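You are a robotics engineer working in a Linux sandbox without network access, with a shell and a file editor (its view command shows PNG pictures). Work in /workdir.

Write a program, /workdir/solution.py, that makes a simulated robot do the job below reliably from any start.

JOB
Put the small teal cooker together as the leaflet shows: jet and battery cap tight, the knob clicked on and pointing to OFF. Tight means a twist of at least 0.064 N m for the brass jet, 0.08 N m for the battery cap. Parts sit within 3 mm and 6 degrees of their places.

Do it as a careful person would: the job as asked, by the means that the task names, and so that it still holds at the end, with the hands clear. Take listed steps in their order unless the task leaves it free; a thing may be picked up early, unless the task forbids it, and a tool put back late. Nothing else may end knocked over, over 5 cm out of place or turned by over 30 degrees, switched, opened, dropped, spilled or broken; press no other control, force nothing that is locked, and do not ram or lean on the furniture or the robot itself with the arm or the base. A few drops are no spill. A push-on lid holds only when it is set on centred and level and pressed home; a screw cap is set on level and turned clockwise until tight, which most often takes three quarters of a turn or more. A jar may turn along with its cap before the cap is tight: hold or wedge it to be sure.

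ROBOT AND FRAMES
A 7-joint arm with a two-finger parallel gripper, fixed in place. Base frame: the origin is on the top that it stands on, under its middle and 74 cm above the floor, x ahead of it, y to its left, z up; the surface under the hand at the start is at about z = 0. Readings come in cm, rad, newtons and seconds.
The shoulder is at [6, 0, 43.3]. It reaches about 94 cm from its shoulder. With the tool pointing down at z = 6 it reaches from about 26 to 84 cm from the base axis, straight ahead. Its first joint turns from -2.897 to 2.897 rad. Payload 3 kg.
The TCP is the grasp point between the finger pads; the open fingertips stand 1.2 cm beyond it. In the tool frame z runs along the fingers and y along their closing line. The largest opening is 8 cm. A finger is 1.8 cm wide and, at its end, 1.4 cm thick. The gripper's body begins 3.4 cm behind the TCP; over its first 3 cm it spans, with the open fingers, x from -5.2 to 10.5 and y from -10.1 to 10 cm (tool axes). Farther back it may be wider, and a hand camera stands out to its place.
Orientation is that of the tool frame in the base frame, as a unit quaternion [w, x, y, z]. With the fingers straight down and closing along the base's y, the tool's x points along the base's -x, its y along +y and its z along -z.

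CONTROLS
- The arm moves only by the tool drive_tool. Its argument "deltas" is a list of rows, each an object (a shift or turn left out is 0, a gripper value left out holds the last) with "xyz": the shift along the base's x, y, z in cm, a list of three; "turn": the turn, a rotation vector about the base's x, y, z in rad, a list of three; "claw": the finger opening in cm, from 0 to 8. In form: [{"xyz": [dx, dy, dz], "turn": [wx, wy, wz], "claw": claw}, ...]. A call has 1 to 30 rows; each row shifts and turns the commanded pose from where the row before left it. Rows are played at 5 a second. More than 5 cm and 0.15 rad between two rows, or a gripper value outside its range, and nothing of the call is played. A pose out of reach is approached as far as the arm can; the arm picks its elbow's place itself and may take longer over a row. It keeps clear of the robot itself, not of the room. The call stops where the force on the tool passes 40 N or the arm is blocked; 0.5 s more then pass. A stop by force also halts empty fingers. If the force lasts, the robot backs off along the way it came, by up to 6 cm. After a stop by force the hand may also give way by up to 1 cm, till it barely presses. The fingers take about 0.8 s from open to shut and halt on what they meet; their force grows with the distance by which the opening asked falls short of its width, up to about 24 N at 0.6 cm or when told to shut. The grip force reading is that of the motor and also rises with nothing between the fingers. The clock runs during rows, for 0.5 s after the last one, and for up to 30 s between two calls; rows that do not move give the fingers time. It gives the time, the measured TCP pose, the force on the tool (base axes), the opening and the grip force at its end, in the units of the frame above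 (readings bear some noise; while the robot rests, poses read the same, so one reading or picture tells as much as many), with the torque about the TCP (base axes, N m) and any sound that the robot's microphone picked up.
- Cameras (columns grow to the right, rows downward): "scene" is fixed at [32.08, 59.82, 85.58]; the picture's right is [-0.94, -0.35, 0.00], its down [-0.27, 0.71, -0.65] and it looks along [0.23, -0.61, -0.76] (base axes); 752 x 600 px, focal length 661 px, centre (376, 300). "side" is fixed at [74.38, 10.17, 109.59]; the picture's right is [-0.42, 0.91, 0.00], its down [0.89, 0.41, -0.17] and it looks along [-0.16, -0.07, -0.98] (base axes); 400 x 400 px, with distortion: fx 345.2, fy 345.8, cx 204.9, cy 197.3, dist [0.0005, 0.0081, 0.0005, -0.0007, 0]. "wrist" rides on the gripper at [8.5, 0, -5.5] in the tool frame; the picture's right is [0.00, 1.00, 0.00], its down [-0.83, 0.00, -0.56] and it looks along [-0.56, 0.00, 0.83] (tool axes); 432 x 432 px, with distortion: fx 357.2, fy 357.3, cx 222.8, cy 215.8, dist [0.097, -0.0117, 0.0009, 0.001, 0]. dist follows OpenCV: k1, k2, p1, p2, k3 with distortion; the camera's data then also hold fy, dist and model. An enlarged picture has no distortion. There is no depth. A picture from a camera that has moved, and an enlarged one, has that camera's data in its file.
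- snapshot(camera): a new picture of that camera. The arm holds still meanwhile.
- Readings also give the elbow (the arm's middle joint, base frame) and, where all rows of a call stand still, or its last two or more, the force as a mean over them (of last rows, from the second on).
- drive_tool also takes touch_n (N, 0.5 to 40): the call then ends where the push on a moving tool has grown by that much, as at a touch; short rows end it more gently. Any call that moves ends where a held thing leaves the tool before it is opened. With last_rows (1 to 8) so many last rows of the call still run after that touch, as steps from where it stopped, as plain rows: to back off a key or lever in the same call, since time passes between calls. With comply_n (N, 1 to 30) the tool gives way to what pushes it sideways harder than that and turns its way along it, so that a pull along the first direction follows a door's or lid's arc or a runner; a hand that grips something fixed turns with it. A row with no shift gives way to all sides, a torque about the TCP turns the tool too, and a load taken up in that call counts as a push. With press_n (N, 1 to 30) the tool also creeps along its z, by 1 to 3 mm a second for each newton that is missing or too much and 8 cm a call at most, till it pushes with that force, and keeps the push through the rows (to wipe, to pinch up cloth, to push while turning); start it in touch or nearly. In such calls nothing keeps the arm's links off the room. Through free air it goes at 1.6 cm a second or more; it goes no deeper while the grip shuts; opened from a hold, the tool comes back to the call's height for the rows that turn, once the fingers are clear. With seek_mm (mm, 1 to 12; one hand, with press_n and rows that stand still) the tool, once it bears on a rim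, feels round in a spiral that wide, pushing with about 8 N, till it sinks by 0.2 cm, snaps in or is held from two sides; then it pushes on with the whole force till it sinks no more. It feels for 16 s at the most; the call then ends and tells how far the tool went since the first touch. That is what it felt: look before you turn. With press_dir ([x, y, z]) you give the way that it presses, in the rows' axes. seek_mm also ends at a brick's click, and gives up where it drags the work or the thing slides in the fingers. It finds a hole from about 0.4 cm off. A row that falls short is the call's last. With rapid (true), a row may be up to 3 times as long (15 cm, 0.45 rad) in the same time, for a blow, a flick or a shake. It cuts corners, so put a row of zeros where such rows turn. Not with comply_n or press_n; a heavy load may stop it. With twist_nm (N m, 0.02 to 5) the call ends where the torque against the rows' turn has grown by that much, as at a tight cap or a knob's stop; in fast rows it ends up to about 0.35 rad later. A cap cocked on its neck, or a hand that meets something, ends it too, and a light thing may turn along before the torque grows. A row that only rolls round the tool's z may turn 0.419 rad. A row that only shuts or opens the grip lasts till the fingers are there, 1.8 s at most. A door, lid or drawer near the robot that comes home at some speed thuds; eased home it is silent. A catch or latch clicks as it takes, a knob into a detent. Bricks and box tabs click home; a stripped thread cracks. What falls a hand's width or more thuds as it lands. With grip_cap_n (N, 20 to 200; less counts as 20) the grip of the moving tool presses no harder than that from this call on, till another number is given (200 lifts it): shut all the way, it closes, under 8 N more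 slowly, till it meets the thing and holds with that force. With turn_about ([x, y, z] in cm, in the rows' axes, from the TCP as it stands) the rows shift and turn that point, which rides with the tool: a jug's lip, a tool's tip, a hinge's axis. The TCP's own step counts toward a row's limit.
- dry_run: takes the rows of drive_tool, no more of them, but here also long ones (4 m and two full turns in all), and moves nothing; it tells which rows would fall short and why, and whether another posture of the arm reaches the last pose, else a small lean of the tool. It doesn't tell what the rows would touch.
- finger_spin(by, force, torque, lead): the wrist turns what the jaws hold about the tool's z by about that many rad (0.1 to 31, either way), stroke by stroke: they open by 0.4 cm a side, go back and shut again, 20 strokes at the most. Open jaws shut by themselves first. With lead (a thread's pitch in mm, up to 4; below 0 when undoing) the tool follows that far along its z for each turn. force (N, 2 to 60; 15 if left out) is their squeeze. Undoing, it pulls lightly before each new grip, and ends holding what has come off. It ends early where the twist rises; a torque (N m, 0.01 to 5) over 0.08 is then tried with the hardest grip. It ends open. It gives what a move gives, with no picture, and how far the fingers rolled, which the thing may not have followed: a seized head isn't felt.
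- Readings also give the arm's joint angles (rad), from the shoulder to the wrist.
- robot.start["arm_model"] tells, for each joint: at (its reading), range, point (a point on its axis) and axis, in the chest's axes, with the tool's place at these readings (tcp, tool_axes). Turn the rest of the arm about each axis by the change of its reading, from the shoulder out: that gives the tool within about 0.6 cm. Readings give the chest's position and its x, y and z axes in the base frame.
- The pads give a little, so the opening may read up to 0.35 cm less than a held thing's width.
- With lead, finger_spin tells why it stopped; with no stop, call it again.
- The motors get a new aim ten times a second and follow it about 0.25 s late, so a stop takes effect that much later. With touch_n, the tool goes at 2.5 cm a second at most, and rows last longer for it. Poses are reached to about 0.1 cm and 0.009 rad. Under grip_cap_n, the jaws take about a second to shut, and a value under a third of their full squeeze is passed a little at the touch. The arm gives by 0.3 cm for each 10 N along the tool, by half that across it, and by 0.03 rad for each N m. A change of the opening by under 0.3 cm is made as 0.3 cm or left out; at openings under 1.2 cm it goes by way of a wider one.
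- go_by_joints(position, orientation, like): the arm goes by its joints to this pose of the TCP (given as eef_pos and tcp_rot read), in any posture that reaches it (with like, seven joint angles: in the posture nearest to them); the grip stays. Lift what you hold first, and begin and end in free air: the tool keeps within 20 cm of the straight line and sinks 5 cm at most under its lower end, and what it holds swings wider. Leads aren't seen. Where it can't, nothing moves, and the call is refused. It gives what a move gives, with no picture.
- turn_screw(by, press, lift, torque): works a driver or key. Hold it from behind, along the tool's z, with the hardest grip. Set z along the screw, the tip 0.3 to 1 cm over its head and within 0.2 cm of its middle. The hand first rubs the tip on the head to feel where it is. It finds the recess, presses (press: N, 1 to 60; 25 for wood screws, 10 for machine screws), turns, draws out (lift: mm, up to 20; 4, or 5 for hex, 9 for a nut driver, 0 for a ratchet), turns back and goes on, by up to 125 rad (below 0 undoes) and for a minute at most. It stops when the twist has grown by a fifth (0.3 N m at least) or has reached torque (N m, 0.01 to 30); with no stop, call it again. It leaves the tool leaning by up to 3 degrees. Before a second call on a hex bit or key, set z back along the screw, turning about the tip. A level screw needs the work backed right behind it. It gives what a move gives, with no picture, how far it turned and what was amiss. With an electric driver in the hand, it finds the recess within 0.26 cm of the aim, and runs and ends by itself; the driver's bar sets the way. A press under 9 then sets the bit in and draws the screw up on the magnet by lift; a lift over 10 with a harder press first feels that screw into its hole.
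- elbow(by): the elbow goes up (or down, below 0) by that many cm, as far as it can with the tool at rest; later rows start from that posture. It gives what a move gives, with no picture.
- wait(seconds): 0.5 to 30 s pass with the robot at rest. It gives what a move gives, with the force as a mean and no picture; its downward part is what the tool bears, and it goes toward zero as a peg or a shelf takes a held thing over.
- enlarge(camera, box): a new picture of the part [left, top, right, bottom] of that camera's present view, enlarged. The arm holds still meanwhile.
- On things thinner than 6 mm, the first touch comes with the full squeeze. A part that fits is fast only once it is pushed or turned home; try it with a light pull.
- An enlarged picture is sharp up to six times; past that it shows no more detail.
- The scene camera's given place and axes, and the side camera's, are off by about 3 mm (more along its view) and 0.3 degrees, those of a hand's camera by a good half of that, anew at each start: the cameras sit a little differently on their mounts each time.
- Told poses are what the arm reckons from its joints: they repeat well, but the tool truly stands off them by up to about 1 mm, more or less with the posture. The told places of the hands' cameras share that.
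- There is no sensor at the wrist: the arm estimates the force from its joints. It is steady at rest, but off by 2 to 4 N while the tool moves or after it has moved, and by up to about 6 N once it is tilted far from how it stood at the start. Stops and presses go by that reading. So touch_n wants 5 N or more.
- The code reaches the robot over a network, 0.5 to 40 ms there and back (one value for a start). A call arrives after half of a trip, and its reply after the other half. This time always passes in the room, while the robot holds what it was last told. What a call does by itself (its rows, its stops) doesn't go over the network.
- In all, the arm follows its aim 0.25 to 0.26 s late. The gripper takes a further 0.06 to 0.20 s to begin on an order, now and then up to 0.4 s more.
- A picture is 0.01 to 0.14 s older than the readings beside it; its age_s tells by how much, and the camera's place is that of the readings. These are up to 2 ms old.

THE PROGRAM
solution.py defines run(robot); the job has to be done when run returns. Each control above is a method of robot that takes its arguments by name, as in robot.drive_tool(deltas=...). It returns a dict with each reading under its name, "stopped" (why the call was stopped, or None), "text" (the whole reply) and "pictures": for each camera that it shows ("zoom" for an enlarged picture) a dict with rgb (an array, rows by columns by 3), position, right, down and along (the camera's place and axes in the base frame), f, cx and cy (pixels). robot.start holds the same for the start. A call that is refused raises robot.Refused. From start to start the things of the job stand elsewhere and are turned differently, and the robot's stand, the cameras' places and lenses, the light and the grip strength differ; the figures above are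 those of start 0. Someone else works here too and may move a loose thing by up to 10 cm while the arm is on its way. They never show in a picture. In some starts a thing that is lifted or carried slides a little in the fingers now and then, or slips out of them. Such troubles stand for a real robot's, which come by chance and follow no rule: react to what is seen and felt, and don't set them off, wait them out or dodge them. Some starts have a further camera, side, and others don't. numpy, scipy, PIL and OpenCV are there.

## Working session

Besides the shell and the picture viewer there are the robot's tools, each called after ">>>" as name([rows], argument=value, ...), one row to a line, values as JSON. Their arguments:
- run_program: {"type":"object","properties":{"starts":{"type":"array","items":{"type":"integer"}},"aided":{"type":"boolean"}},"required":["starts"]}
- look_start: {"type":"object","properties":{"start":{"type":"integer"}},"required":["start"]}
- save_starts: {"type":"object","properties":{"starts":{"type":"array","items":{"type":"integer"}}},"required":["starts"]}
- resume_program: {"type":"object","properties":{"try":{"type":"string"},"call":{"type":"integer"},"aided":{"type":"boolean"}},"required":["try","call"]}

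Start 0 reads:
time_s: 0.0
eef_pos: [41.03, -25.93, 37.54]
tcp_rot: [0.0, -0.001, 1.0, -0.001]
contact_force: [0.0, 0.0, 0.0]
ft_torque: [0.0, 0.0, 0.0]
opening: 8.0
grip_force: 0.1
joint angles: [0.161, -0.37, -0.784, 2.505, -0.325, 0.93, -0.389]
elbow: [1.0, -6.7, 74.9]
chest position: [0.01, -0.0, 43.29]
chest axes: [[1.0, 0.0004, 0.0], [-0.0004, 1.0, 0.0], [0.0, 0.0, 1.0]]
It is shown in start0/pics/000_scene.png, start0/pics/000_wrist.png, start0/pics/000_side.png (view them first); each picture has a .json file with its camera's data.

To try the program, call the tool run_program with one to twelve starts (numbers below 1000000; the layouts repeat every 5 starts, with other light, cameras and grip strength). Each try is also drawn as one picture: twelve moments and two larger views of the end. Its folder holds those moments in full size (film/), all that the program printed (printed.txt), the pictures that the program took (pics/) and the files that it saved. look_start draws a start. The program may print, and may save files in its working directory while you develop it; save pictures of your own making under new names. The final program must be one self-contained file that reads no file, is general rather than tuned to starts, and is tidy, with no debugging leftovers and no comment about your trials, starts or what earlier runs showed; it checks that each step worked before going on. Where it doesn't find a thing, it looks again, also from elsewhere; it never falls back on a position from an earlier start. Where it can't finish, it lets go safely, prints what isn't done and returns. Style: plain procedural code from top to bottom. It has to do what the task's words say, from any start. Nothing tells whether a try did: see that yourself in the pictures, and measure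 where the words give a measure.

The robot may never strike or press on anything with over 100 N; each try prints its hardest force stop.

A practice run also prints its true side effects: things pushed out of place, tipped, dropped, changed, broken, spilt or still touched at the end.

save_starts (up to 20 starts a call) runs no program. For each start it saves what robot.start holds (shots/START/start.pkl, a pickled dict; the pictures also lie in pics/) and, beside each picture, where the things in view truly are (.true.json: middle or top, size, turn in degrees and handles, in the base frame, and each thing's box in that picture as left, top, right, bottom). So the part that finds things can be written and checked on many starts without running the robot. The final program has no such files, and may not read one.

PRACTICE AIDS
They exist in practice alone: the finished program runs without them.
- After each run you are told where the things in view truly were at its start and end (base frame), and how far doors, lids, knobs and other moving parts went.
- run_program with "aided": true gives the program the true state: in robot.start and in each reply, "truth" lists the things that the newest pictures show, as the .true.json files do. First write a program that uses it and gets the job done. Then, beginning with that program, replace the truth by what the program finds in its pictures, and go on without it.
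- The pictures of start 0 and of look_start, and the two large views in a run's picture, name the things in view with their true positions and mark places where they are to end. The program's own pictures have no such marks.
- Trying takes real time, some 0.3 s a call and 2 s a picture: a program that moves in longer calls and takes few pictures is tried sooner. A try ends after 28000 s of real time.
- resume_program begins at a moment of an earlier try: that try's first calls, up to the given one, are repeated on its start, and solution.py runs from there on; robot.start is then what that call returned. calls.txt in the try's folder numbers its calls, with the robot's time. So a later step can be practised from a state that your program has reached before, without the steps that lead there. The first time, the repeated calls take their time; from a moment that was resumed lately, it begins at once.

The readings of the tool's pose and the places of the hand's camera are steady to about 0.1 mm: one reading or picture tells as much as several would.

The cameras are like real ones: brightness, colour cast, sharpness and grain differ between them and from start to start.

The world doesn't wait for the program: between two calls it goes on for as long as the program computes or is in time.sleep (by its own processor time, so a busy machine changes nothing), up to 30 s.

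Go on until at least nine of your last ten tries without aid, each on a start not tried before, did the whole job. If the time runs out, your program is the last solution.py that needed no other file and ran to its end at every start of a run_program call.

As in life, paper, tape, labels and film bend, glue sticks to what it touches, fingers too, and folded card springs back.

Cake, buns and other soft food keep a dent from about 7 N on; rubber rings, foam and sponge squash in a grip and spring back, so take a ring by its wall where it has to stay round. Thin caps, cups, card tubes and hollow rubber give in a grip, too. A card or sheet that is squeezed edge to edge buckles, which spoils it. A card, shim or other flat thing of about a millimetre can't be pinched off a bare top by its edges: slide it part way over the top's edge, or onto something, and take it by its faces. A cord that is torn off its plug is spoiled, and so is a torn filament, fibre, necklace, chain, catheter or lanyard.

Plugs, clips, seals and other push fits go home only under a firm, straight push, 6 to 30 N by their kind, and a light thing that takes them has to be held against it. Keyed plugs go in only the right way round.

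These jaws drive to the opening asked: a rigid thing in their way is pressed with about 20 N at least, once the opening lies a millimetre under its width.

```bash
cd /workdir; ls -laR . | head -50; for f in start0/pics/*.json; do echo $f; cat $f; echo; done; nproc; free -g; python3 -c "import numpy, scipy, cv2, PIL; print(numpy.__version__, scipy.__version__, cv2.__version__, PIL.__version__)"; python3 --version
```

```text
.:
total 16
drwxr-xr-x  4 agent agent 4096 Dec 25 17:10 .
drwxr-xr-x 22 root  root  4096 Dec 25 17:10 ..
drwxr-xr-x  2 agent agent 4096 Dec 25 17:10 pics
drwxr-xr-x  3 agent agent 4096 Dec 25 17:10 start0

./pics:
total 8
drwxr-xr-x 2 agent agent 4096 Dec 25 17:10 .
drwxr-xr-x 4 agent agent 4096 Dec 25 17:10 ..

./start0:
total 12
drwxr-xr-x 3 agent agent 4096 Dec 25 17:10 .
drwxr-xr-x 4 agent agent 4096 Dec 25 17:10 ..
drwxr-xr-x 2 agent agent 4096 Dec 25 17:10 pics

./start0/pics:
total 1256
drwxr-xr-x 2 agent agent   4096 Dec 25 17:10 .
drwxr-xr-x 3 agent agent   4096 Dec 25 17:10 ..
-rw-r--r-- 1 agent agent    196 Jan  1  1970 000_scene.json
-rw-r--r-- 1 agent agent 727257 Jan  1  1970 000_scene.png
-rw-r--r-- 1 agent agent    274 Jan  1  1970 000_side.json
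-rw-r--r-- 1 agent agent 251464 Jan  1  1970 000_side.png
-rw-r--r-- 1 agent agent    271 Jan  1  1970 000_wrist.json
-rw-r--r-- 1 agent agent 282372 Jan  1  1970 000_wrist.png
start0/pics/000_scene.json
{"position": [32.08, 59.82, 85.58], "right": [-0.9358, -0.3525, 0.0], "down": [-0.2681, 0.7118, -0.6492], "along": [0.2288, -0.6075, -0.7606], "f": 660.8, "cx": 376.0, "cy": 300.0, "age_s": 0.061}
start0/pics/000_side.json
{"position": [74.38, 10.17, 109.59], "right": [-0.4177, 0.9086, 0.0], "down": [0.8949, 0.4114, -0.1729], "along": [-0.1571, -0.0722, -0.9849], "f": 345.2, "cx": 204.9, "cy": 197.3, "fy": 345.8, "dist": [0.0005, 0.0081, 0.0005, -0.0007, 0], "model": "radial", "age_s": 0.101}
start0/pics/000_wrist.json
{"position": [32.52, -25.91, 43.05], "right": [-0.0018, 1.0, -0.0015], "down": [0.8267, 0.0023, 0.5626], "along": [0.5626, -0.0003, -0.8267], "f": 357.2, "cx": 222.8, "cy": 215.8, "fy": 357.3, "dist": [0.097, -0.0117, 0.0009, 0.001, 0], "model": "radial", "age_s": 0.018}
2
               total        used        free      shared  buff/cache   available
Mem:               3           0           3           0           0           3
Swap:              0           0           0
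2.3.5 1.16.1 4.12.0 12.3.0
Python 3.13.15
```

View /workdir/start0/pics/000_scene.png

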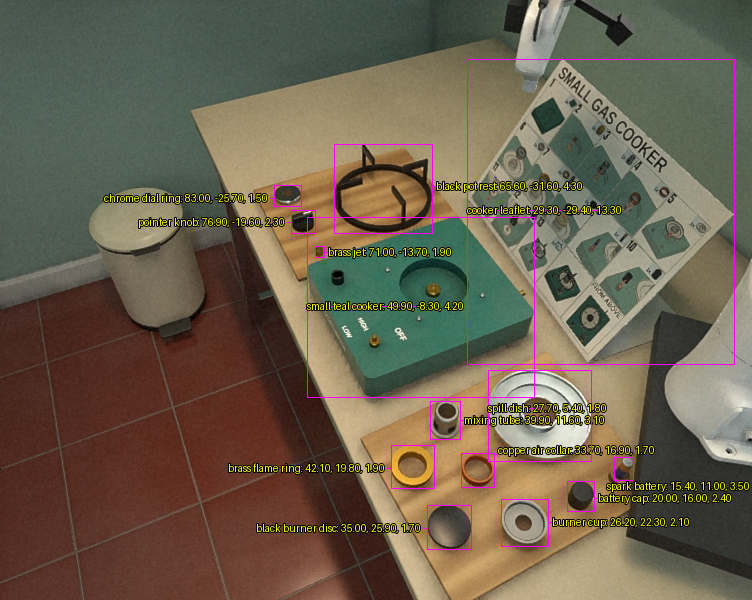

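View /workdir/start0/pics/000_wrist.png

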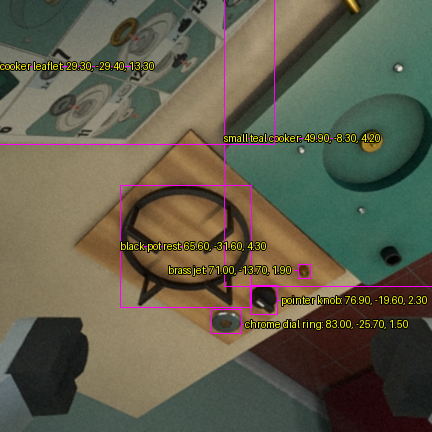

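View /workdir/start0/pics/000_side.png

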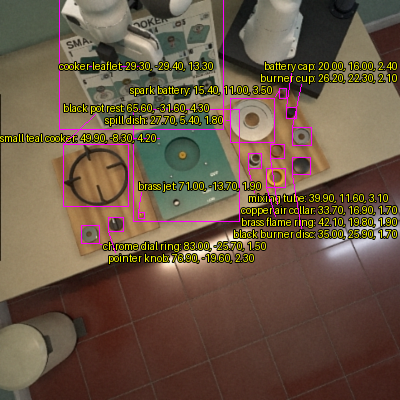

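>>> save_starts(starts=[0,1,2,3,4,5,6,7,8,9,10,11,12,13,14,15,16,17,18,19])

```text
shots/0: start.pkl, pics/000_scene.true.json, pics/000_wrist.true.json, pics/000_side.true.json
shots/1: start.pkl, pics/000_scene.true.json, pics/000_wrist.true.json, pics/000_side.true.json
shots/2: start.pkl, pics/000_scene.true.json, pics/000_wrist.true.json, pics/000_side.true.json
shots/3: start.pkl, pics/000_scene.true.json, pics/000_wrist.true.json, pics/000_side.true.json
shots/4: start.pkl, pics/000_scene.true.json, pics/000_wrist.true.json, pics/000_side.true.json
shots/5: start.pkl, pics/000_scene.true.json, pics/000_wrist.true.json, pics/000_side.true.json
shots/6: start.pkl, pics/000_scene.true.json, pics/000_wrist.true.json, pics/000_side.true.json
shots/7: start.pkl, pics/000_scene.true.json, pics/000_wrist.true.json, pics/000_side.true.json
shots/8: start.pkl, pics/000_scene.true.json, pics/000_wrist.true.json, pics/000_side.true.json
shots/9: start.pkl, pics/000_scene.true.json, pics/000_wrist.true.json, pics/000_side.true.json
shots/10: start.pkl, pics/000_scene.true.json, pics/000_wrist.true.json, pics/000_side.true.json
shots/11: start.pkl, pics/000_scene.true.json, pics/000_wrist.true.json, pics/000_side.true.json
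shots/12: start.pkl, pics/000_scene.true.json, pics/000_wrist.true.json, pics/000_side.true.json
shots/13: start.pkl, pics/000_scene.true.json, pics/000_wrist.true.json, pics/000_side.true.json
shots/14: start.pkl, pics/000_scene.true.json, pics/000_wrist.true.json, pics/000_side.true.json
shots/15: start.pkl, pics/000_scene.true.json, pics/000_wrist.true.json, pics/000_side.true.json
shots/16: start.pkl, pics/000_scene.true.json, pics/000_wrist.true.json, pics/000_side.true.json
shots/17: start.pkl, pics/000_scene.true.json, pics/000_wrist.true.json, pics/000_side.true.json
shots/18: start.pkl, pics/000_scene.true.json, pics/000_wrist.true.json, pics/000_side.true.json
shots/19: start.pkl, pics/000_scene.true.json, pics/000_wrist.true.json, pics/000_side.true.json
```

>>> look_start(start=1)

```text
time_s: 0.0
eef_pos: [43.12, -22.3, 32.23]
tcp_rot: [0.0, 0.0, 1.0, 0.0]
contact_force: [0.0, 0.0, 0.0]
ft_torque: [0.0, 0.0, 0.0]
opening: 8.0
grip_force: 0.1
joint angles: [-0.536, -0.176, -0.005, 2.581, -0.002, 0.737, -0.539]
elbow: [8.19, -1.4, 75.88]
chest position: [-0.01, 0.02, 43.31]
chest axes: [[1.0, -0.0002, 0.0], [0.0002, 1.0, 0.0], [0.0, 0.0, 1.0]]
pictures: runs/002_start1/pics/000_scene.png, runs/002_start1/pics/000_wrist.png, runs/002_start1/pics/000_side.png
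```

```bash
cd /workdir; cat shots/0/pics/000_scene.true.json; echo; ls shots/0/pics; python3 -c "
import pickle
s=pickle.load(open('shots/0/start.pkl','rb'))
for k,v in s.items():
    if k=='pictures':
        for c,p in v.items(): print(c,{a:(b if a!='rgb' else b.shape) for a,b in p.items()})
    else: print(k,repr(v))
"
```

```text
{"time_s": 0.0, "things": [{"name": "small teal cooker", "centre": [49.9, -8.3, 4.2], "size": [25.0, 31.3, 8.3], "yaw": 136.0, "tilt": 0, "foot_top_z": [0.0, 8.3], "box": [307, 217, 534, 397]}, {"name": "mixing tube", "centre": [39.9, 11.6, 3.1], "size": [4.3, 4.3, 4.2], "yaw": 138.0, "tilt": 0, "foot_top_z": [1.0, 5.2], "box": [430, 401, 460, 439]}, {"name": "copper air collar", "centre": [33.7, 16.9, 1.7], "size": [4.3, 4.3, 1.4], "yaw": 138.0, "tilt": 0, "foot_top_z": [1.0, 2.4], "box": [461, 453, 494, 487]}, {"name": "spill dish", "centre": [27.7, 5.4, 1.8], "size": [14.7, 14.7, 1.6], "yaw": 138.0, "tilt": 0, "foot_top_z": [1.0, 2.6], "box": [488, 370, 591, 461]}, {"name": "burner cup", "centre": [26.2, 22.3, 2.1], "size": [5.8, 5.8, 2.1], "yaw": 138.0, "tilt": 0, "foot_top_z": [1.0, 3.1], "box": [501, 499, 548, 546]}, {"name": "brass flame ring", "centre": [42.1, 19.8, 1.9], "size": [5.8, 5.8, 1.7], "yaw": 138.0, "tilt": 0, "foot_top_z": [1.0, 2.7], "box": [391, 445, 434, 488]}, {"name": "black burner disc", "centre": [35.0, 25.9, 1.7], "size": [5.6, 5.6, 1.4], "yaw": 138.0, "tilt": 0, "foot_top_z": [1.0, 2.5], "box": [427, 505, 471, 549]}, {"name": "black pot rest", "centre": [65.6, -31.6, 4.3], "size": [18.9, 18.9, 6.6], "yaw": 135.0, "tilt": 0, "foot_top_z": [1.0, 7.6], "box": [334, 144, 432, 233]}, {"name": "spark battery", "centre": [15.4, 11.0, 3.5], "size": [1.4, 1.4, 5.0], "yaw": 138.0, "tilt": 0, "foot_top_z": [1.0, 6.0], "box":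 [614, 457, 633, 480]}, {"name": "chrome dial ring", "centre": [83.0, -25.7, 1.5], "size": [5.2, 5.2, 0.9], "yaw": 135.0, "tilt": 0, "foot_top_z": [1.0, 1.9], "box": [274, 185, 301, 206]}, {"name": "brass jet", "centre": [71.0, -13.7, 1.9], "size": [1.6, 1.6, 1.7], "yaw": 135.0, "tilt": 0, "foot_top_z": [1.0, 2.7], "box": [315, 246, 324, 257]}, {"name": "battery cap", "centre": [20.0, 16.0, 2.4], "size": [3.0, 3.0, 2.8], "yaw": 138.0, "tilt": 0, "foot_top_z": [1.0, 3.8], "box": [567, 481, 594, 511]}, {"name": "pointer knob", "centre": [76.9, -19.6, 2.3], "size": [4.3, 4.3, 2.6], "yaw": 135.0, "tilt": 0, "foot_top_z": [1.0, 3.7], "box": [291, 210, 315, 233]}, {"name": "cooker leaflet", "centre": [29.3, -29.4, 13.3], "size": [42.0, 19.3, 26.5], "yaw": 132.0, "tilt": 0, "foot_top_z": [0.0, 26.5], "box": [467, 59, 734, 364]}]}
000_scene.json
000_scene.png
000_scene.true.json
000_side.json
000_side.png
000_side.true.json
000_wrist.json
000_wrist.png
000_wrist.true.json
stopped None
text 'time_s: 0.0\neef_pos: [41.03, -25.93, 37.54]\ntcp_rot: [0.0, -0.001, 1.0, -0.001]\ncontact_force: [0.0, 0.0, 0.0]\nft_torque: [0.0, 0.0, 0.0]\nopening: 8.0\ngrip_force: 0.1\njoint angles: [0.161, -0.37, -0.784, 2.505, -0.325, 0.93, -0.389]\nelbow: [1.0, -6.7, 74.9]\nchest position: [0.01, -0.0, 43.29]\nchest axes: [[1.0, 0.0004, 0.0], [-0.0004, 1.0, 0.0], [0.0, 0.0, 1.0]]'
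time_s 0.0
eef_pos [41.03, -25.93, 37.54]
tcp_rot [0.0, -0.001, 1.0, -0.001]
contact_force [0.0, 0.0, 0.0]
ft_torque [0.0, 0.0, 0.0]
opening 8.0
grip_force 0.1
joint angles [0.161, -0.37, -0.784, 2.505, -0.325, 0.93, -0.389]
elbow [1.0, -6.7, 74.9]
chest position [0.01, -0.0, 43.29]
chest axes [[1.0, 0.0004, 0.0], [-0.0004, 1.0, 0.0], [0.0, 0.0, 1.0]]
scene {'position': array([32.08, 59.82, 85.58]), 'right': array([-0.9358, -0.3525,  0.    ]), 'down': array([-0.2681,  0.7118, -0.6492]), 'along': array([ 0.2288, -0.6075, -0.7606]), 'f': 660.8, 'cx': 376.0, 'cy': 300.0, 'age_s': 0.061, 'rgb': (600, 752, 3)}
wrist {'position': array([ 32.52, -25.91,  43.05]), 'right': array([-0.0018,  1.    , -0.0015]), 'down': array([0.8267, 0.0023, 0.5626]), 'along': array([ 5.626e-01, -3.000e-04, -8.267e-01]), 'f': 357.2, 'cx': 222.8, 'cy': 215.8, 'fy': 357.3, 'dist': array([ 0.097 , -0.0117,  0.0009,  0.001 ,  0.    ]), 'model': 'radial', 'age_s': 0.018, 'rgb': (432, 432, 3)}
side {'position': array([ 74.38,  10.17, 109.59]), 'right': array([-0.4177,  0.9086,  0.    ]), 'down': array([ 0.8949,  0.4114, -0.1729]), 'along': array([-0.1571, -0.0722, -0.9849]), 'f': 345.2, 'cx': 204.9, 'cy': 197.3, 'fy': 345.8, 'dist': array([ 0.0005,  0.0081,  0.0005, -0.0007,  0.    ]), 'model': 'radial', 'age_s': 0.101, 'rgb': (400, 400, 3)}
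arm_model {'at': [0.16127, -0.37001, -0.78313, 2.50455, -0.32463, 0.93044, -0.38938], 'range': [[-2.86234, 2.86234], [-1.72788, 1.72788], [-2.86234, 2.86234], [0.10472, 3.03687], [-2.86234, 2.86234], [-0.57596, 3.12414], [-3.64774, 2.07694]], 'point': [[6.0, 0.0, 0.0], [6.0, 0.0, 0.0], [-5.28, -1.84, 29.46], [1.03, -6.7, 31.58], [32.86, -22.59, 14.93], [32.86, -22.59, 14.93], [41.01, -25.94, 4.24]], 'axis': [[0.0, 0.0, 1.0], [-0.1606, 0.987, 0.0], [-0.357, -0.0581, 0.9323], [0.5353, 0.8052, 0.2552], [0.7423, -0.3044, -0.5969], [0.3788, 0.9255, -0.0008], [0.0003, -0.001, -1.0]], 'slides': [False, False, False, False, False, False, False], 'tcp': [41.01, -25.95, -5.76], 'tool_axes': [[-1.0, -0.0009, -0.0003], [-0.0009, 1.0, -0.001], [0.0003, -0.001, -1.0]]}
```

```bash
cd /workdir; mkdir -p my; python3 -c "
import cv2, numpy as np
ims=[cv2.imread(f'shots/{i}/pics/000_scene.png') for i in range(6)]
print([i.shape for i in ims])
ims=[cv2.resize(i,(752,600)) for i in ims]
cv2.imwrite('my/m.png',np.vstack([np.hstack(ims[0:2]),np.hstack(ims[2:4]),np.hstack(ims[4:6])]))
"
```

```text
[(600, 752, 3), (600, 752, 3), (600, 752, 3), (600, 752, 3), (600, 752, 3), (600, 752, 3)]
```

View /workdir/my/m.png

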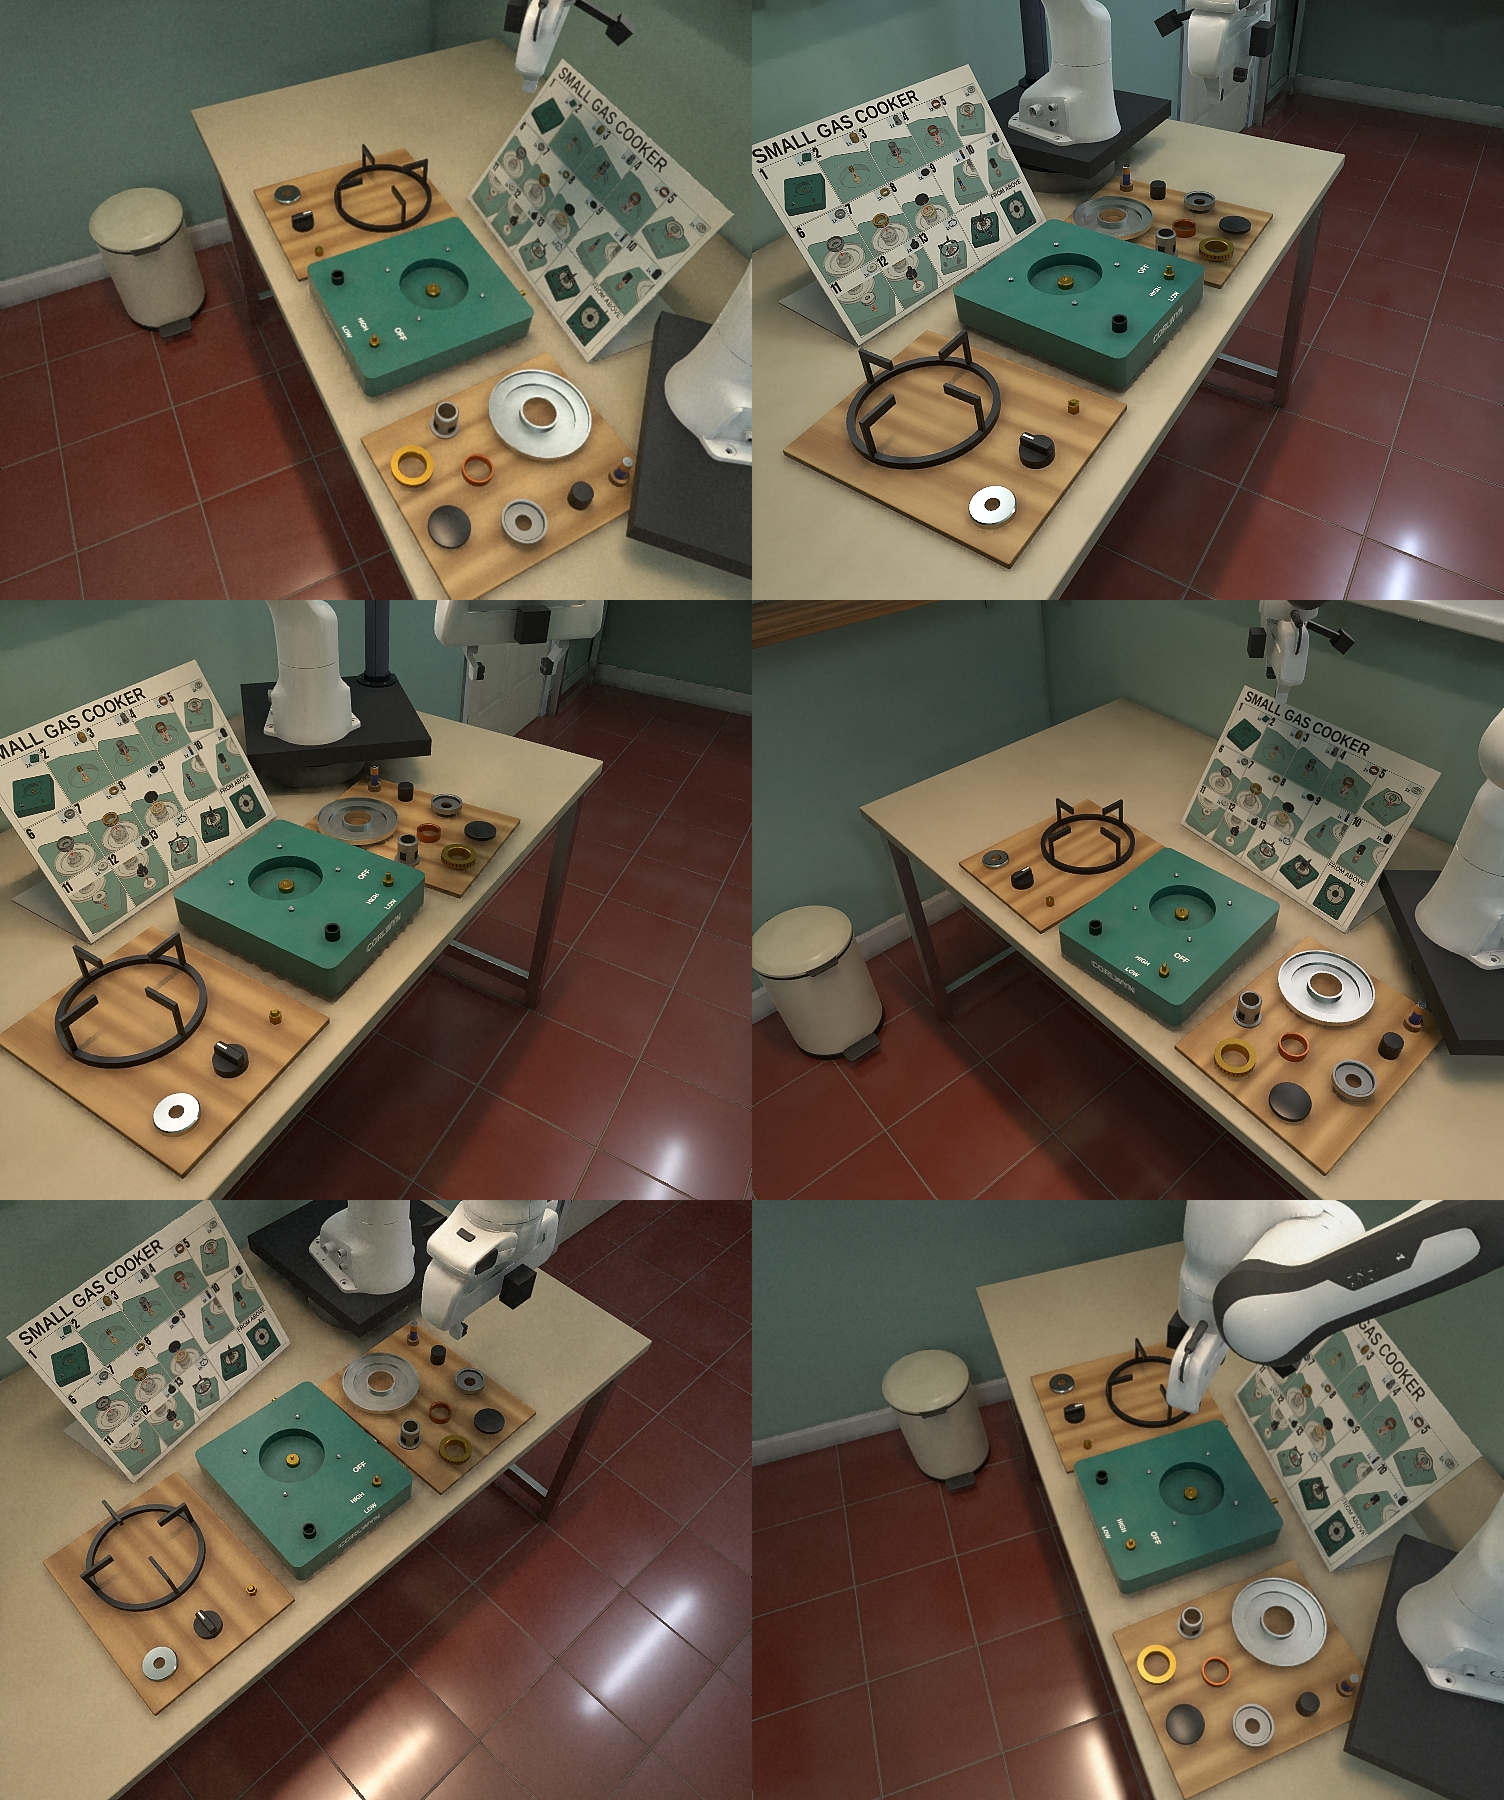

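```bash
cd /workdir; cat > my/t.py <<'E'
import json,pickle,glob,numpy as np
for i in range(20):
    T={}
    for f in glob.glob(f'shots/{i}/pics/*.true.json'):
        for t in json.load(open(f))['things']: T[t['name']]=t
    s=pickle.load(open(f'shots/{i}/start.pkl','rb'))
    print(i,s['eef_pos'],s['tcp_rot'],list(s['pictures']),s['pictures']['scene']['position'],s['pictures']['scene']['f'],s['pictures']['wrist']['f'], s['chest position'])
    if i<10:
      for n,t in T.items(): print('    ',n,t['centre'],t['size'],t['yaw'],t['foot_top_z'], [k for k in t if k not in('name','centre','size','yaw','tilt','foot_top_z','box')])
E
python3 my/t.py
```

```text
0 [41.03, -25.93, 37.54] [0.0, -0.001, 1.0, -0.001] ['scene', 'wrist', 'side'] [32.08 59.82 85.58] 660.8 357.2 [0.01, -0.0, 43.29]
     small teal cooker [49.9, -8.3, 4.2] [25.0, 31.3, 8.3] 136.0 [0.0, 8.3] []
     mixing tube [39.9, 11.6, 3.1] [4.3, 4.3, 4.2] 138.0 [1.0, 5.2] []
     copper air collar [33.7, 16.9, 1.7] [4.3, 4.3, 1.4] 138.0 [1.0, 2.4] []
     spill dish [27.7, 5.4, 1.8] [14.7, 14.7, 1.6] 138.0 [1.0, 2.6] []
     burner cup [26.2, 22.3, 2.1] [5.8, 5.8, 2.1] 138.0 [1.0, 3.1] []
     brass flame ring [42.1, 19.8, 1.9] [5.8, 5.8, 1.7] 138.0 [1.0, 2.7] []
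     black burner disc [35.0, 25.9, 1.7] [5.6, 5.6, 1.4] 138.0 [1.0, 2.5] []
     black pot rest [65.6, -31.6, 4.3] [18.9, 18.9, 6.6] 135.0 [1.0, 7.6] []
     spark battery [15.4, 11.0, 3.5] [1.4, 1.4, 5.0] 138.0 [1.0, 6.0] []
     chrome dial ring [83.0, -25.7, 1.5] [5.2, 5.2, 0.9] 135.0 [1.0, 1.9] []
     brass jet [71.0, -13.7, 1.9] [1.6, 1.6, 1.7] 135.0 [1.0, 2.7] []
     battery cap [20.0, 16.0, 2.4] [3.0, 3.0, 2.8] 138.0 [1.0, 3.8] []
     pointer knob [76.9, -19.6, 2.3] [4.3, 4.3, 2.6] 135.0 [1.0, 3.7] []
     cooker leaflet [29.3, -29.4, 13.3] [42.0, 19.3, 26.5] 132.0 [0.0, 26.5] []
1 [43.12, -22.3, 32.23] [0.0, 0.0, 1.0, 0.0] ['scene', 'wrist', 'side'] [  75.71 -111.58   65.39] 704.7 357.2 [-0.01, 0.02, 43.31]
     small teal cooker [28.3, -40.1, 4.2] [25.0, 31.3, 8.3] 87.0 [0.0, 8.3] []
     mixing tube [33.9, -20.9, 3.1] [4.3, 4.3, 4.2] 90.0 [1.0, 5.2] []
     copper air collar [33.7, -12.7, 1.7] [4.3, 4.3, 1.4] 90.0 [1.0, 2.4] []
     spill dish [21.1, -16.0, 1.8] [14.7, 14.7, 1.6] 90.0 [1.0, 2.6] []
     burner cup [32.6, -3.6, 2.1] [5.8, 5.8, 2.1] 90.0 [1.0, 3.1] []
     brass flame ring [41.5, -17.0, 1.9] [5.8, 5.8, 1.7] 90.0 [1.0, 2.7] []
     black burner disc [41.3, -7.6, 1.7] [5.6, 5.6, 1.4] 90.0 [1.0, 2.5] []
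     black pot rest [23.2, -68.2, 4.3] [18.9, 18.9, 6.6] 90.0 [1.0, 7.6] []
     spark battery [17.0, -3.2, 3.5] [1.4, 1.4, 5.0] 90.0 [1.0, 6.0] []
     chrome dial ring [39.8, -76.3, 1.5] [5.2, 5.2, 0.9] 90.0 [1.0, 1.9] []
     brass jet [39.6, -59.3, 1.9] [1.6, 1.6, 1.7] 90.0 [1.0, 2.7] []
     battery cap [23.8, -3.1, 2.4] [3.0, 3.0, 2.8] 90.0 [1.0, 3.8] []
     pointer knob [39.7, -67.6, 2.3] [4.3, 4.3, 2.6] 90.0 [1.0, 3.7] []
     cooker parts board [29.1, -11.9, 1.1] [26.0, 33.0, 2.2] 90.0 [0.0, 2.2] []
2 [50.84, 21.38, 36.93] [-0.001, 0.001, 1.0, 0.0] ['scene', 'wrist', 'side'] [132.06 -11.73  67.91] 694.4 357.2 [-0.0, 0.01, 43.29]
     small teal cooker [49.1, -7.9, 4.2] [25.0, 31.3, 8.3] 136.0 [0.0, 8.3] []
     mixing tube [39.8, 11.4, 3.1] [4.3, 4.3, 4.2] 139.0 [1.0, 5.2] []
     copper air collar [33.5, 16.7, 1.7] [4.3, 4.3, 1.4] 139.0 [1.0, 2.4] []
     spill dish [27.6, 5.1, 1.8] [14.7, 14.7, 1.6] 139.0 [1.0, 2.6] []
     burner cup [26.0, 21.9, 2.1] [5.8, 5.8, 2.1] 139.0 [1.0, 3.1] []
     brass flame ring [41.9, 19.6, 1.9] [5.8, 5.8, 1.7] 139.0 [1.0, 2.7] []
     black burner disc [34.7, 25.7, 1.7] [5.6, 5.6, 1.4] 139.0 [1.0, 2.5] []
     black pot rest [65.9, -30.9, 4.3] [18.9, 18.9, 6.6] 136.0 [1.0, 7.6] []
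     spark battery [15.4, 10.5, 3.5] [1.4, 1.4, 5.0] 139.0 [1.0, 6.0] []
     chrome dial ring [83.3, -24.8, 1.5] [5.2, 5.2, 0.9] 136.0 [1.0, 1.9] []
     brass jet [71.2, -12.9, 1.9] [1.6, 1.6, 1.7] 136.0 [1.0, 2.7] []
     battery cap [19.8, 15.6, 2.4] [3.0, 3.0, 2.8] 139.0 [1.0, 3.8] []
     pointer knob [77.1, -18.7, 2.3] [4.3, 4.3, 2.6] 136.0 [1.0, 3.7] []
     cooker parts board [29.9, 13.7, 1.1] [26.0, 33.0, 2.2] 139.0 [0.0, 2.2] []
3 [33.84, -30.6, 35.32] [0.0, 0.001, 1.0, 0.0] ['scene', 'wrist', 'side'] [56.89 71.67 78.9 ] 643.5 357.2 [0.01, 0.01, 43.28]
     small teal cooker [49.8, -6.2, 4.2] [25.0, 31.3, 8.3] 140.0 [0.0, 8.3] []
     mixing tube [39.6, 11.2, 3.1] [4.3, 4.3, 4.2] 134.0 [1.0, 5.2] []
     copper air collar [33.7, 17.0, 1.7] [4.3, 4.3, 1.4] 134.0 [1.0, 2.4] []
     spill dish [26.9, 5.9, 1.8] [14.7, 14.7, 1.6] 134.0 [1.0, 2.6] []
     burner cup [26.7, 22.8, 2.1] [5.8, 5.8, 2.1] 134.0 [1.0, 3.1] []
     brass flame ring [42.4, 19.2, 1.9] [5.8, 5.8, 1.7] 134.0 [1.0, 2.7] []
     black burner disc [35.8, 25.8, 1.7] [5.6, 5.6, 1.4] 134.0 [1.0, 2.5] []
     black pot rest [66.0, -31.4, 4.3] [18.9, 18.9, 6.6] 134.0 [1.0, 7.6] []
     spark battery [15.1, 12.4, 3.5] [1.4, 1.4, 5.0] 134.0 [1.0, 6.0] []
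     chrome dial ring [83.6, -25.8, 1.5] [5.2, 5.2, 0.9] 134.0 [1.0, 1.9] []
     brass jet [71.8, -13.6, 1.9] [1.6, 1.6, 1.7] 134.0 [1.0, 2.7] []
     battery cap [20.0, 17.1, 2.4] [3.0, 3.0, 2.8] 134.0 [1.0, 3.8] []
     pointer knob [77.6, -19.6, 2.3] [4.3, 4.3, 2.6] 134.0 [1.0, 3.7] []
     cooker leaflet [26.3, -29.8, 13.3] [42.0, 19.3, 26.5] 130.0 [0.0, 26.5] []
4 [45.1, -17.83, 37.38] [-0.001, 0.001, 1.0, 0.0] ['scene', 'wrist', 'side'] [ 82.09 -70.6   95.22] 638.7 357.2 [-0.01, -0.01, 43.3]
     small teal cooker [28.6, -39.1, 4.2] [25.0, 31.3, 8.3] 89.0 [0.0, 8.3] []
     mixing tube [35.5, -19.5, 3.1] [4.3, 4.3, 4.2] 91.0 [1.0, 5.2] []
     copper air collar [35.1, -11.3, 1.7] [4.3, 4.3, 1.4] 91.0 [1.0, 2.4] []
     spill dish [22.6, -14.7, 1.8] [14.7, 14.7, 1.6] 91.0 [1.0, 2.6] []
     burner cup [34.0, -2.2, 2.1] [5.8, 5.8, 2.1] 91.0 [1.0, 3.1] []
     brass flame ring [43.0, -15.5, 1.9] [5.8, 5.8, 1.7] 91.0 [1.0, 2.7] []
     black burner disc [42.6, -6.1, 1.7] [5.6, 5.6, 1.4] 91.0 [1.0, 2.5] []
     black pot rest [23.5, -67.2, 4.3] [18.9, 18.9, 6.6] 90.0 [1.0, 7.6] []
     spark battery [18.4, -1.9, 3.5] [1.4, 1.4, 5.0] 91.0 [1.0, 6.0] []
     chrome dial ring [40.0, -75.3, 1.5] [5.2, 5.2, 0.9] 90.0 [1.0, 1.9] []
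     brass jet [39.9, -58.3, 1.9] [1.6, 1.6, 1.7] 90.0 [1.0, 2.7] []
     battery cap [25.2, -1.8, 2.4] [3.0, 3.0, 2.8] 91.0 [1.0, 3.8] []
     pointer knob [39.9, -66.6, 2.3] [4.3, 4.3, 2.6] 90.0 [1.0, 3.7] []
     cooker parts board [30.5, -10.5, 1.1] [26.0, 33.0, 2.2] 91.0 [0.0, 2.2] []
5 [48.02, -6.77, 35.53] [0.0, 0.0, 1.0, 0.0] ['scene', 'wrist', 'side'] [32.42 49.47 93.92] 620.4 357.2 [-0.0, 0.02, 43.29]
     small teal cooker [49.9, -8.3, 4.2] [25.0, 31.3, 8.3] 136.0 [0.0, 8.3] []
     mixing tube [39.9, 11.6, 3.1] [4.3, 4.3, 4.2] 138.0 [1.0, 5.2] []
     copper air collar [33.7, 16.9, 1.7] [4.3, 4.3, 1.4] 138.0 [1.0, 2.4] []
     spill dish [27.7, 5.4, 1.8] [14.7, 14.7, 1.6] 138.0 [1.0, 2.6] []
     burner cup [26.2, 22.3, 2.1] [5.8, 5.8, 2.1] 138.0 [1.0, 3.1] []
     brass flame ring [42.1, 19.8, 1.9] [5.8, 5.8, 1.7] 138.0 [1.0, 2.7] []
     black burner disc [35.0, 25.9, 1.7] [5.6, 5.6, 1.4] 138.0 [1.0, 2.5] []
     black pot rest [65.6, -31.6, 4.3] [18.9, 18.9, 6.6] 135.0 [1.0, 7.6] []
     spark battery [15.4, 11.0, 3.5] [1.4, 1.4, 5.0] 138.0 [1.0, 6.0] []
     chrome dial ring [83.0, -25.7, 1.5] [5.2, 5.2, 0.9] 135.0 [1.0, 1.9] []
     brass jet [71.0, -13.7, 1.9] [1.6, 1.6, 1.7] 135.0 [1.0, 2.7] []
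     battery cap [20.0, 16.0, 2.4] [3.0, 3.0, 2.8] 138.0 [1.0, 3.8] []
     pointer knob [76.9, -19.6, 2.3] [4.3, 4.3, 2.6] 135.0 [1.0, 3.7] []
     cooker leaflet [29.3, -29.4, 13.3] [42.0, 19.3, 26.5] 132.0 [0.0, 26.5] []
     cooker parts board [30.0, 14.0, 1.1] [26.0, 33.0, 2.2] 138.0 [0.0, 2.2] []
6 [-0.39, -41.66, 32.42] [0.0, 0.001, 1.0, 0.0] ['scene', 'wrist', 'side'] [79.86  6.06 89.68] 668.7 357.2 [0.0, 0.01, 43.3]
     small teal cooker [28.3, -40.1, 4.2] [25.0, 31.3, 8.3] 87.0 [0.0, 8.3] []
     mixing tube [33.9, -20.9, 3.1] [4.3, 4.3, 4.2] 90.0 [1.0, 5.2] []
     copper air collar [33.7, -12.7, 1.7] [4.3, 4.3, 1.4] 90.0 [1.0, 2.4] []
     spill dish [21.1, -16.0, 1.8] [14.7, 14.7, 1.6] 90.0 [1.0, 2.6] []
     burner cup [32.6, -3.6, 2.1] [5.8, 5.8, 2.1] 90.0 [1.0, 3.1] []
     brass flame ring [41.5, -17.0, 1.9] [5.8, 5.8, 1.7] 90.0 [1.0, 2.7] []
     black burner disc [41.3, -7.6, 1.7] [5.6, 5.6, 1.4] 90.0 [1.0, 2.5] []
     black pot rest [23.2, -68.2, 4.3] [18.9, 18.9, 6.6] 90.0 [1.0, 7.6] []
     spark battery [17.0, -3.2, 3.5] [1.4, 1.4, 5.0] 90.0 [1.0, 6.0] []
     chrome dial ring [39.8, -76.3, 1.5] [5.2, 5.2, 0.9] 90.0 [1.0, 1.9] []
     brass jet [39.6, -59.3, 1.9] [1.6, 1.6, 1.7] 90.0 [1.0, 2.7] []
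     battery cap [23.8, -3.1, 2.4] [3.0, 3.0, 2.8] 90.0 [1.0, 3.8] []
     pointer knob [39.7, -67.6, 2.3] [4.3, 4.3, 2.6] 90.0 [1.0, 3.7] []
     cooker leaflet [-1.7, -40.5, 13.3] [42.0, 19.3, 26.5] 84.0 [0.0, 26.5] []
7 [42.06, 24.15, 35.94] [-0.001, 0.0, 1.0, 0.0] ['scene', 'wrist', 'side'] [156.35 -13.55  94.46] 824.2 357.2 [0.01, 0.01, 43.29]
     small teal cooker [49.1, -7.9, 4.2] [25.0, 31.3, 8.3] 136.0 [0.0, 8.3] []
     mixing tube [39.8, 11.4, 3.1] [4.3, 4.3, 4.2] 139.0 [1.0, 5.2] []
     copper air collar [33.5, 16.7, 1.7] [4.3, 4.3, 1.4] 139.0 [1.0, 2.4] []
     spill dish [27.6, 5.1, 1.8] [14.7, 14.7, 1.6] 139.0 [1.0, 2.6] []
     burner cup [26.0, 21.9, 2.1] [5.8, 5.8, 2.1] 139.0 [1.0, 3.1] []
     brass flame ring [41.9, 19.7, 1.9] [5.8, 5.8, 1.7] 139.0 [1.0, 2.7] []
     black burner disc [34.7, 25.7, 1.7] [5.6, 5.6, 1.4] 139.0 [1.0, 2.5] []
     black pot rest [66.0, -30.8, 4.3] [18.9, 18.9, 6.6] 136.0 [1.0, 7.6] []
     spark battery [15.3, 10.5, 3.5] [1.4, 1.4, 5.0] 139.0 [1.0, 6.0] []
     chrome dial ring [83.3, -24.7, 1.5] [5.2, 5.2, 0.9] 136.0 [1.0, 1.9] []
     brass jet [71.2, -12.9, 1.9] [1.6, 1.6, 1.7] 136.0 [1.0, 2.7] []
     battery cap [19.8, 15.6, 2.4] [3.0, 3.0, 2.8] 139.0 [1.0, 3.8] []
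     pointer knob [77.1, -18.7, 2.3] [4.3, 4.3, 2.6] 136.0 [1.0, 3.7] []
     cooker parts board [29.9, 13.7, 1.1] [26.0, 33.0, 2.2] 139.0 [0.0, 2.2] []
8 [44.65, -18.96, 36.4] [0.0, 0.0, 1.0, 0.0] ['scene', 'wrist', 'side'] [24.04 60.29 83.87] 651.7 357.2 [0.01, 0.01, 43.29]
     small teal cooker [49.8, -6.3, 4.2] [25.0, 31.3, 8.3] 140.0 [0.0, 8.3] []
     mixing tube [39.6, 11.2, 3.1] [4.3, 4.3, 4.2] 134.0 [1.0, 5.2] []
     copper air collar [33.8, 16.9, 1.7] [4.3, 4.3, 1.4] 134.0 [1.0, 2.4] []
     spill dish [26.9, 5.9, 1.8] [14.7, 14.7, 1.6] 134.0 [1.0, 2.6] []
     burner cup [26.7, 22.8, 2.1] [5.8, 5.8, 2.1] 134.0 [1.0, 3.1] []
     brass flame ring [42.4, 19.2, 1.9] [5.8, 5.8, 1.7] 134.0 [1.0, 2.7] []
     black burner disc [35.8, 25.8, 1.7] [5.6, 5.6, 1.4] 134.0 [1.0, 2.5] []
     black pot rest [66.0, -31.4, 4.3] [18.9, 18.9, 6.6] 134.0 [1.0, 7.6] []
     spark battery [15.1, 12.4, 3.5] [1.4, 1.4, 5.0] 134.0 [1.0, 6.0] []
     chrome dial ring [83.6, -25.9, 1.5] [5.2, 5.2, 0.9] 134.0 [1.0, 1.9] []
     brass jet [71.8, -13.6, 1.9] [1.6, 1.6, 1.7] 134.0 [1.0, 2.7] []
     battery cap [20.0, 17.1, 2.4] [3.0, 3.0, 2.8] 134.0 [1.0, 3.8] []
     pointer knob [77.5, -19.6, 2.3] [4.3, 4.3, 2.6] 134.0 [1.0, 3.7] []
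     cooker leaflet [26.3, -29.9, 13.3] [42.0, 19.3, 26.5] 130.0 [0.0, 26.5] []
     cooker parts board [70.0, -27.6, 0.5] [26.0, 33.0, 1.0] 134.0 [0.0, 1.0] []
9 [38.97, -28.86, 31.33] [0.001, 0.003, 1.0, 0.001] ['scene', 'wrist', 'side'] [  64.51 -114.94   66.74] 688.2 357.2 [0.01, 0.01, 43.31]
     small teal cooker [28.6, -39.1, 4.2] [25.0, 31.3, 8.3] 89.0 [0.0, 8.3] []
     mixing tube [35.5, -19.5, 3.1] [4.3, 4.3, 4.2] 91.0 [1.0, 5.2] []
     copper air collar [35.1, -11.3, 1.7] [4.3, 4.3, 1.4] 91.0 [1.0, 2.4] []
     spill dish [22.6, -14.7, 1.8] [14.7, 14.7, 1.6] 91.0 [1.0, 2.6] []
     burner cup [34.0, -2.2, 2.1] [5.8, 5.8, 2.1] 91.0 [1.0, 3.1] []
     brass flame ring [43.0, -15.5, 1.9] [5.8, 5.8, 1.7] 91.0 [1.0, 2.7] []
     black burner disc [42.6, -6.1, 1.7] [5.6, 5.6, 1.4] 91.0 [1.0, 2.5] []
     black pot rest [23.5, -67.2, 4.3] [18.9, 18.9, 6.6] 90.0 [1.0, 7.6] []
     spark battery [18.4, -1.9, 3.5] [1.4, 1.4, 5.0] 91.0 [1.0, 6.0] []
     chrome dial ring [40.0, -75.3, 1.5] [5.2, 5.2, 0.9] 90.0 [1.0, 1.9] []
     brass jet [39.9, -58.3, 1.9] [1.6, 1.6, 1.7] 90.0 [1.0, 2.7] []
     battery cap [25.2, -1.8, 2.4] [3.0, 3.0, 2.8] 91.0 [1.0, 3.8] []
     pointer knob [39.9, -66.6, 2.3] [4.3, 4.3, 2.6] 90.0 [1.0, 3.7] []
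     cooker parts board [30.5, -10.5, 1.1] [26.0, 33.0, 2.2] 91.0 [0.0, 2.2] []
10 [51.66, 21.61, 32.42] [0.0, -0.001, 1.0, 0.0] ['scene', 'wrist', 'side'] [125.69 -34.76  68.87] 666.3 357.2 [0.0, -0.0, 43.3]
11 [8.72, -48.24, 36.4] [0.0, 0.001, 1.0, 0.0] ['scene', 'wrist', 'side'] [112.88  41.47  83.87] 824.2 357.2 [-0.02, 0.01, 43.3]
12 [42.92, -19.55, 30.81] [0.0, 0.0, 1.0, 0.0] ['scene', 'wrist', 'side'] [52.56 51.97 94.68] 589.4 357.2 [-0.0, 0.01, 43.31]
13 [49.13, -4.85, 30.91] [0.0, 0.0, 1.0, 0.0] ['scene', 'wrist', 'side'] [146.54 -41.36 101.73] 824.2 357.2 [0.01, -0.01, 43.27]
14 [10.0, -40.2, 29.29] [0.0, 0.0, 1.0, 0.0] ['scene', 'wrist', 'side'] [62.11 65.52 91.69] 824.2 357.2 [0.0, -0.01, 43.3]
15 [52.29, -3.85, 34.84] [-0.001, 0.0, 1.0, 0.0] ['scene', 'wrist', 'side'] [45.98 61.4  87.55] 648.4 357.2 [-0.0, 0.02, 43.31]
16 [41.76, -18.75, 37.38] [0.0, 0.0, 1.0, 0.0] ['scene', 'wrist', 'side'] [ 61.44 -99.22  87.86] 619.2 357.2 [-0.01, 0.01, 43.3]
17 [46.71, 12.99, 29.36] [0.001, 0.001, 1.0, 0.001] ['scene', 'wrist', 'side'] [123.29 -38.92  67.3 ] 659.9 357.2 [0.02, 0.0, 43.31]
18 [42.85, 36.02, 32.92] [0.0, 0.0, 1.0, 0.0] ['scene', 'wrist', 'side'] [123.95 -16.55  82.05] 637.5 357.2 [0.0, -0.0, 43.29]
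19 [11.71, -40.62, 30.6] [0.0, 0.0, 1.0, 0.0] ['scene', 'wrist', 'side'] [ 85.81 -89.95  80.65] 692.5 357.2 [0.01, -0.01, 43.3]
```

```bash
cd /workdir; cat > solution.py <<'E'
import numpy as np, cv2
def run(robot):
    def z(cam,box,name):
        r=robot.enlarge(camera=cam,box=box)
        p=r['pictures']['zoom']
        print(name,{k:(v if k!='rgb' else v.shape) for k,v in p.items()}, r['time_s'] if 'time_s' in r else None)
        print(r['text'])
    z('scene',[0,60,300,350],'all')
    z('scene',[0,130,130,260],'a')
    z('scene',[100,90,230,220],'b')
    z('scene',[170,80,300,210],'b2')
    z('scene',[30,210,160,340],'c')
    z('scene',[130,170,260,300],'d')
    z('scene',[190,140,320,270],'d2')
    z('scene',[310,150,530,300],'parts')
    z('scene',[200,220,450,400],'cooker')
    z('scene',[20,320,380,560],'board2')
E
```

```text
(no output)
```

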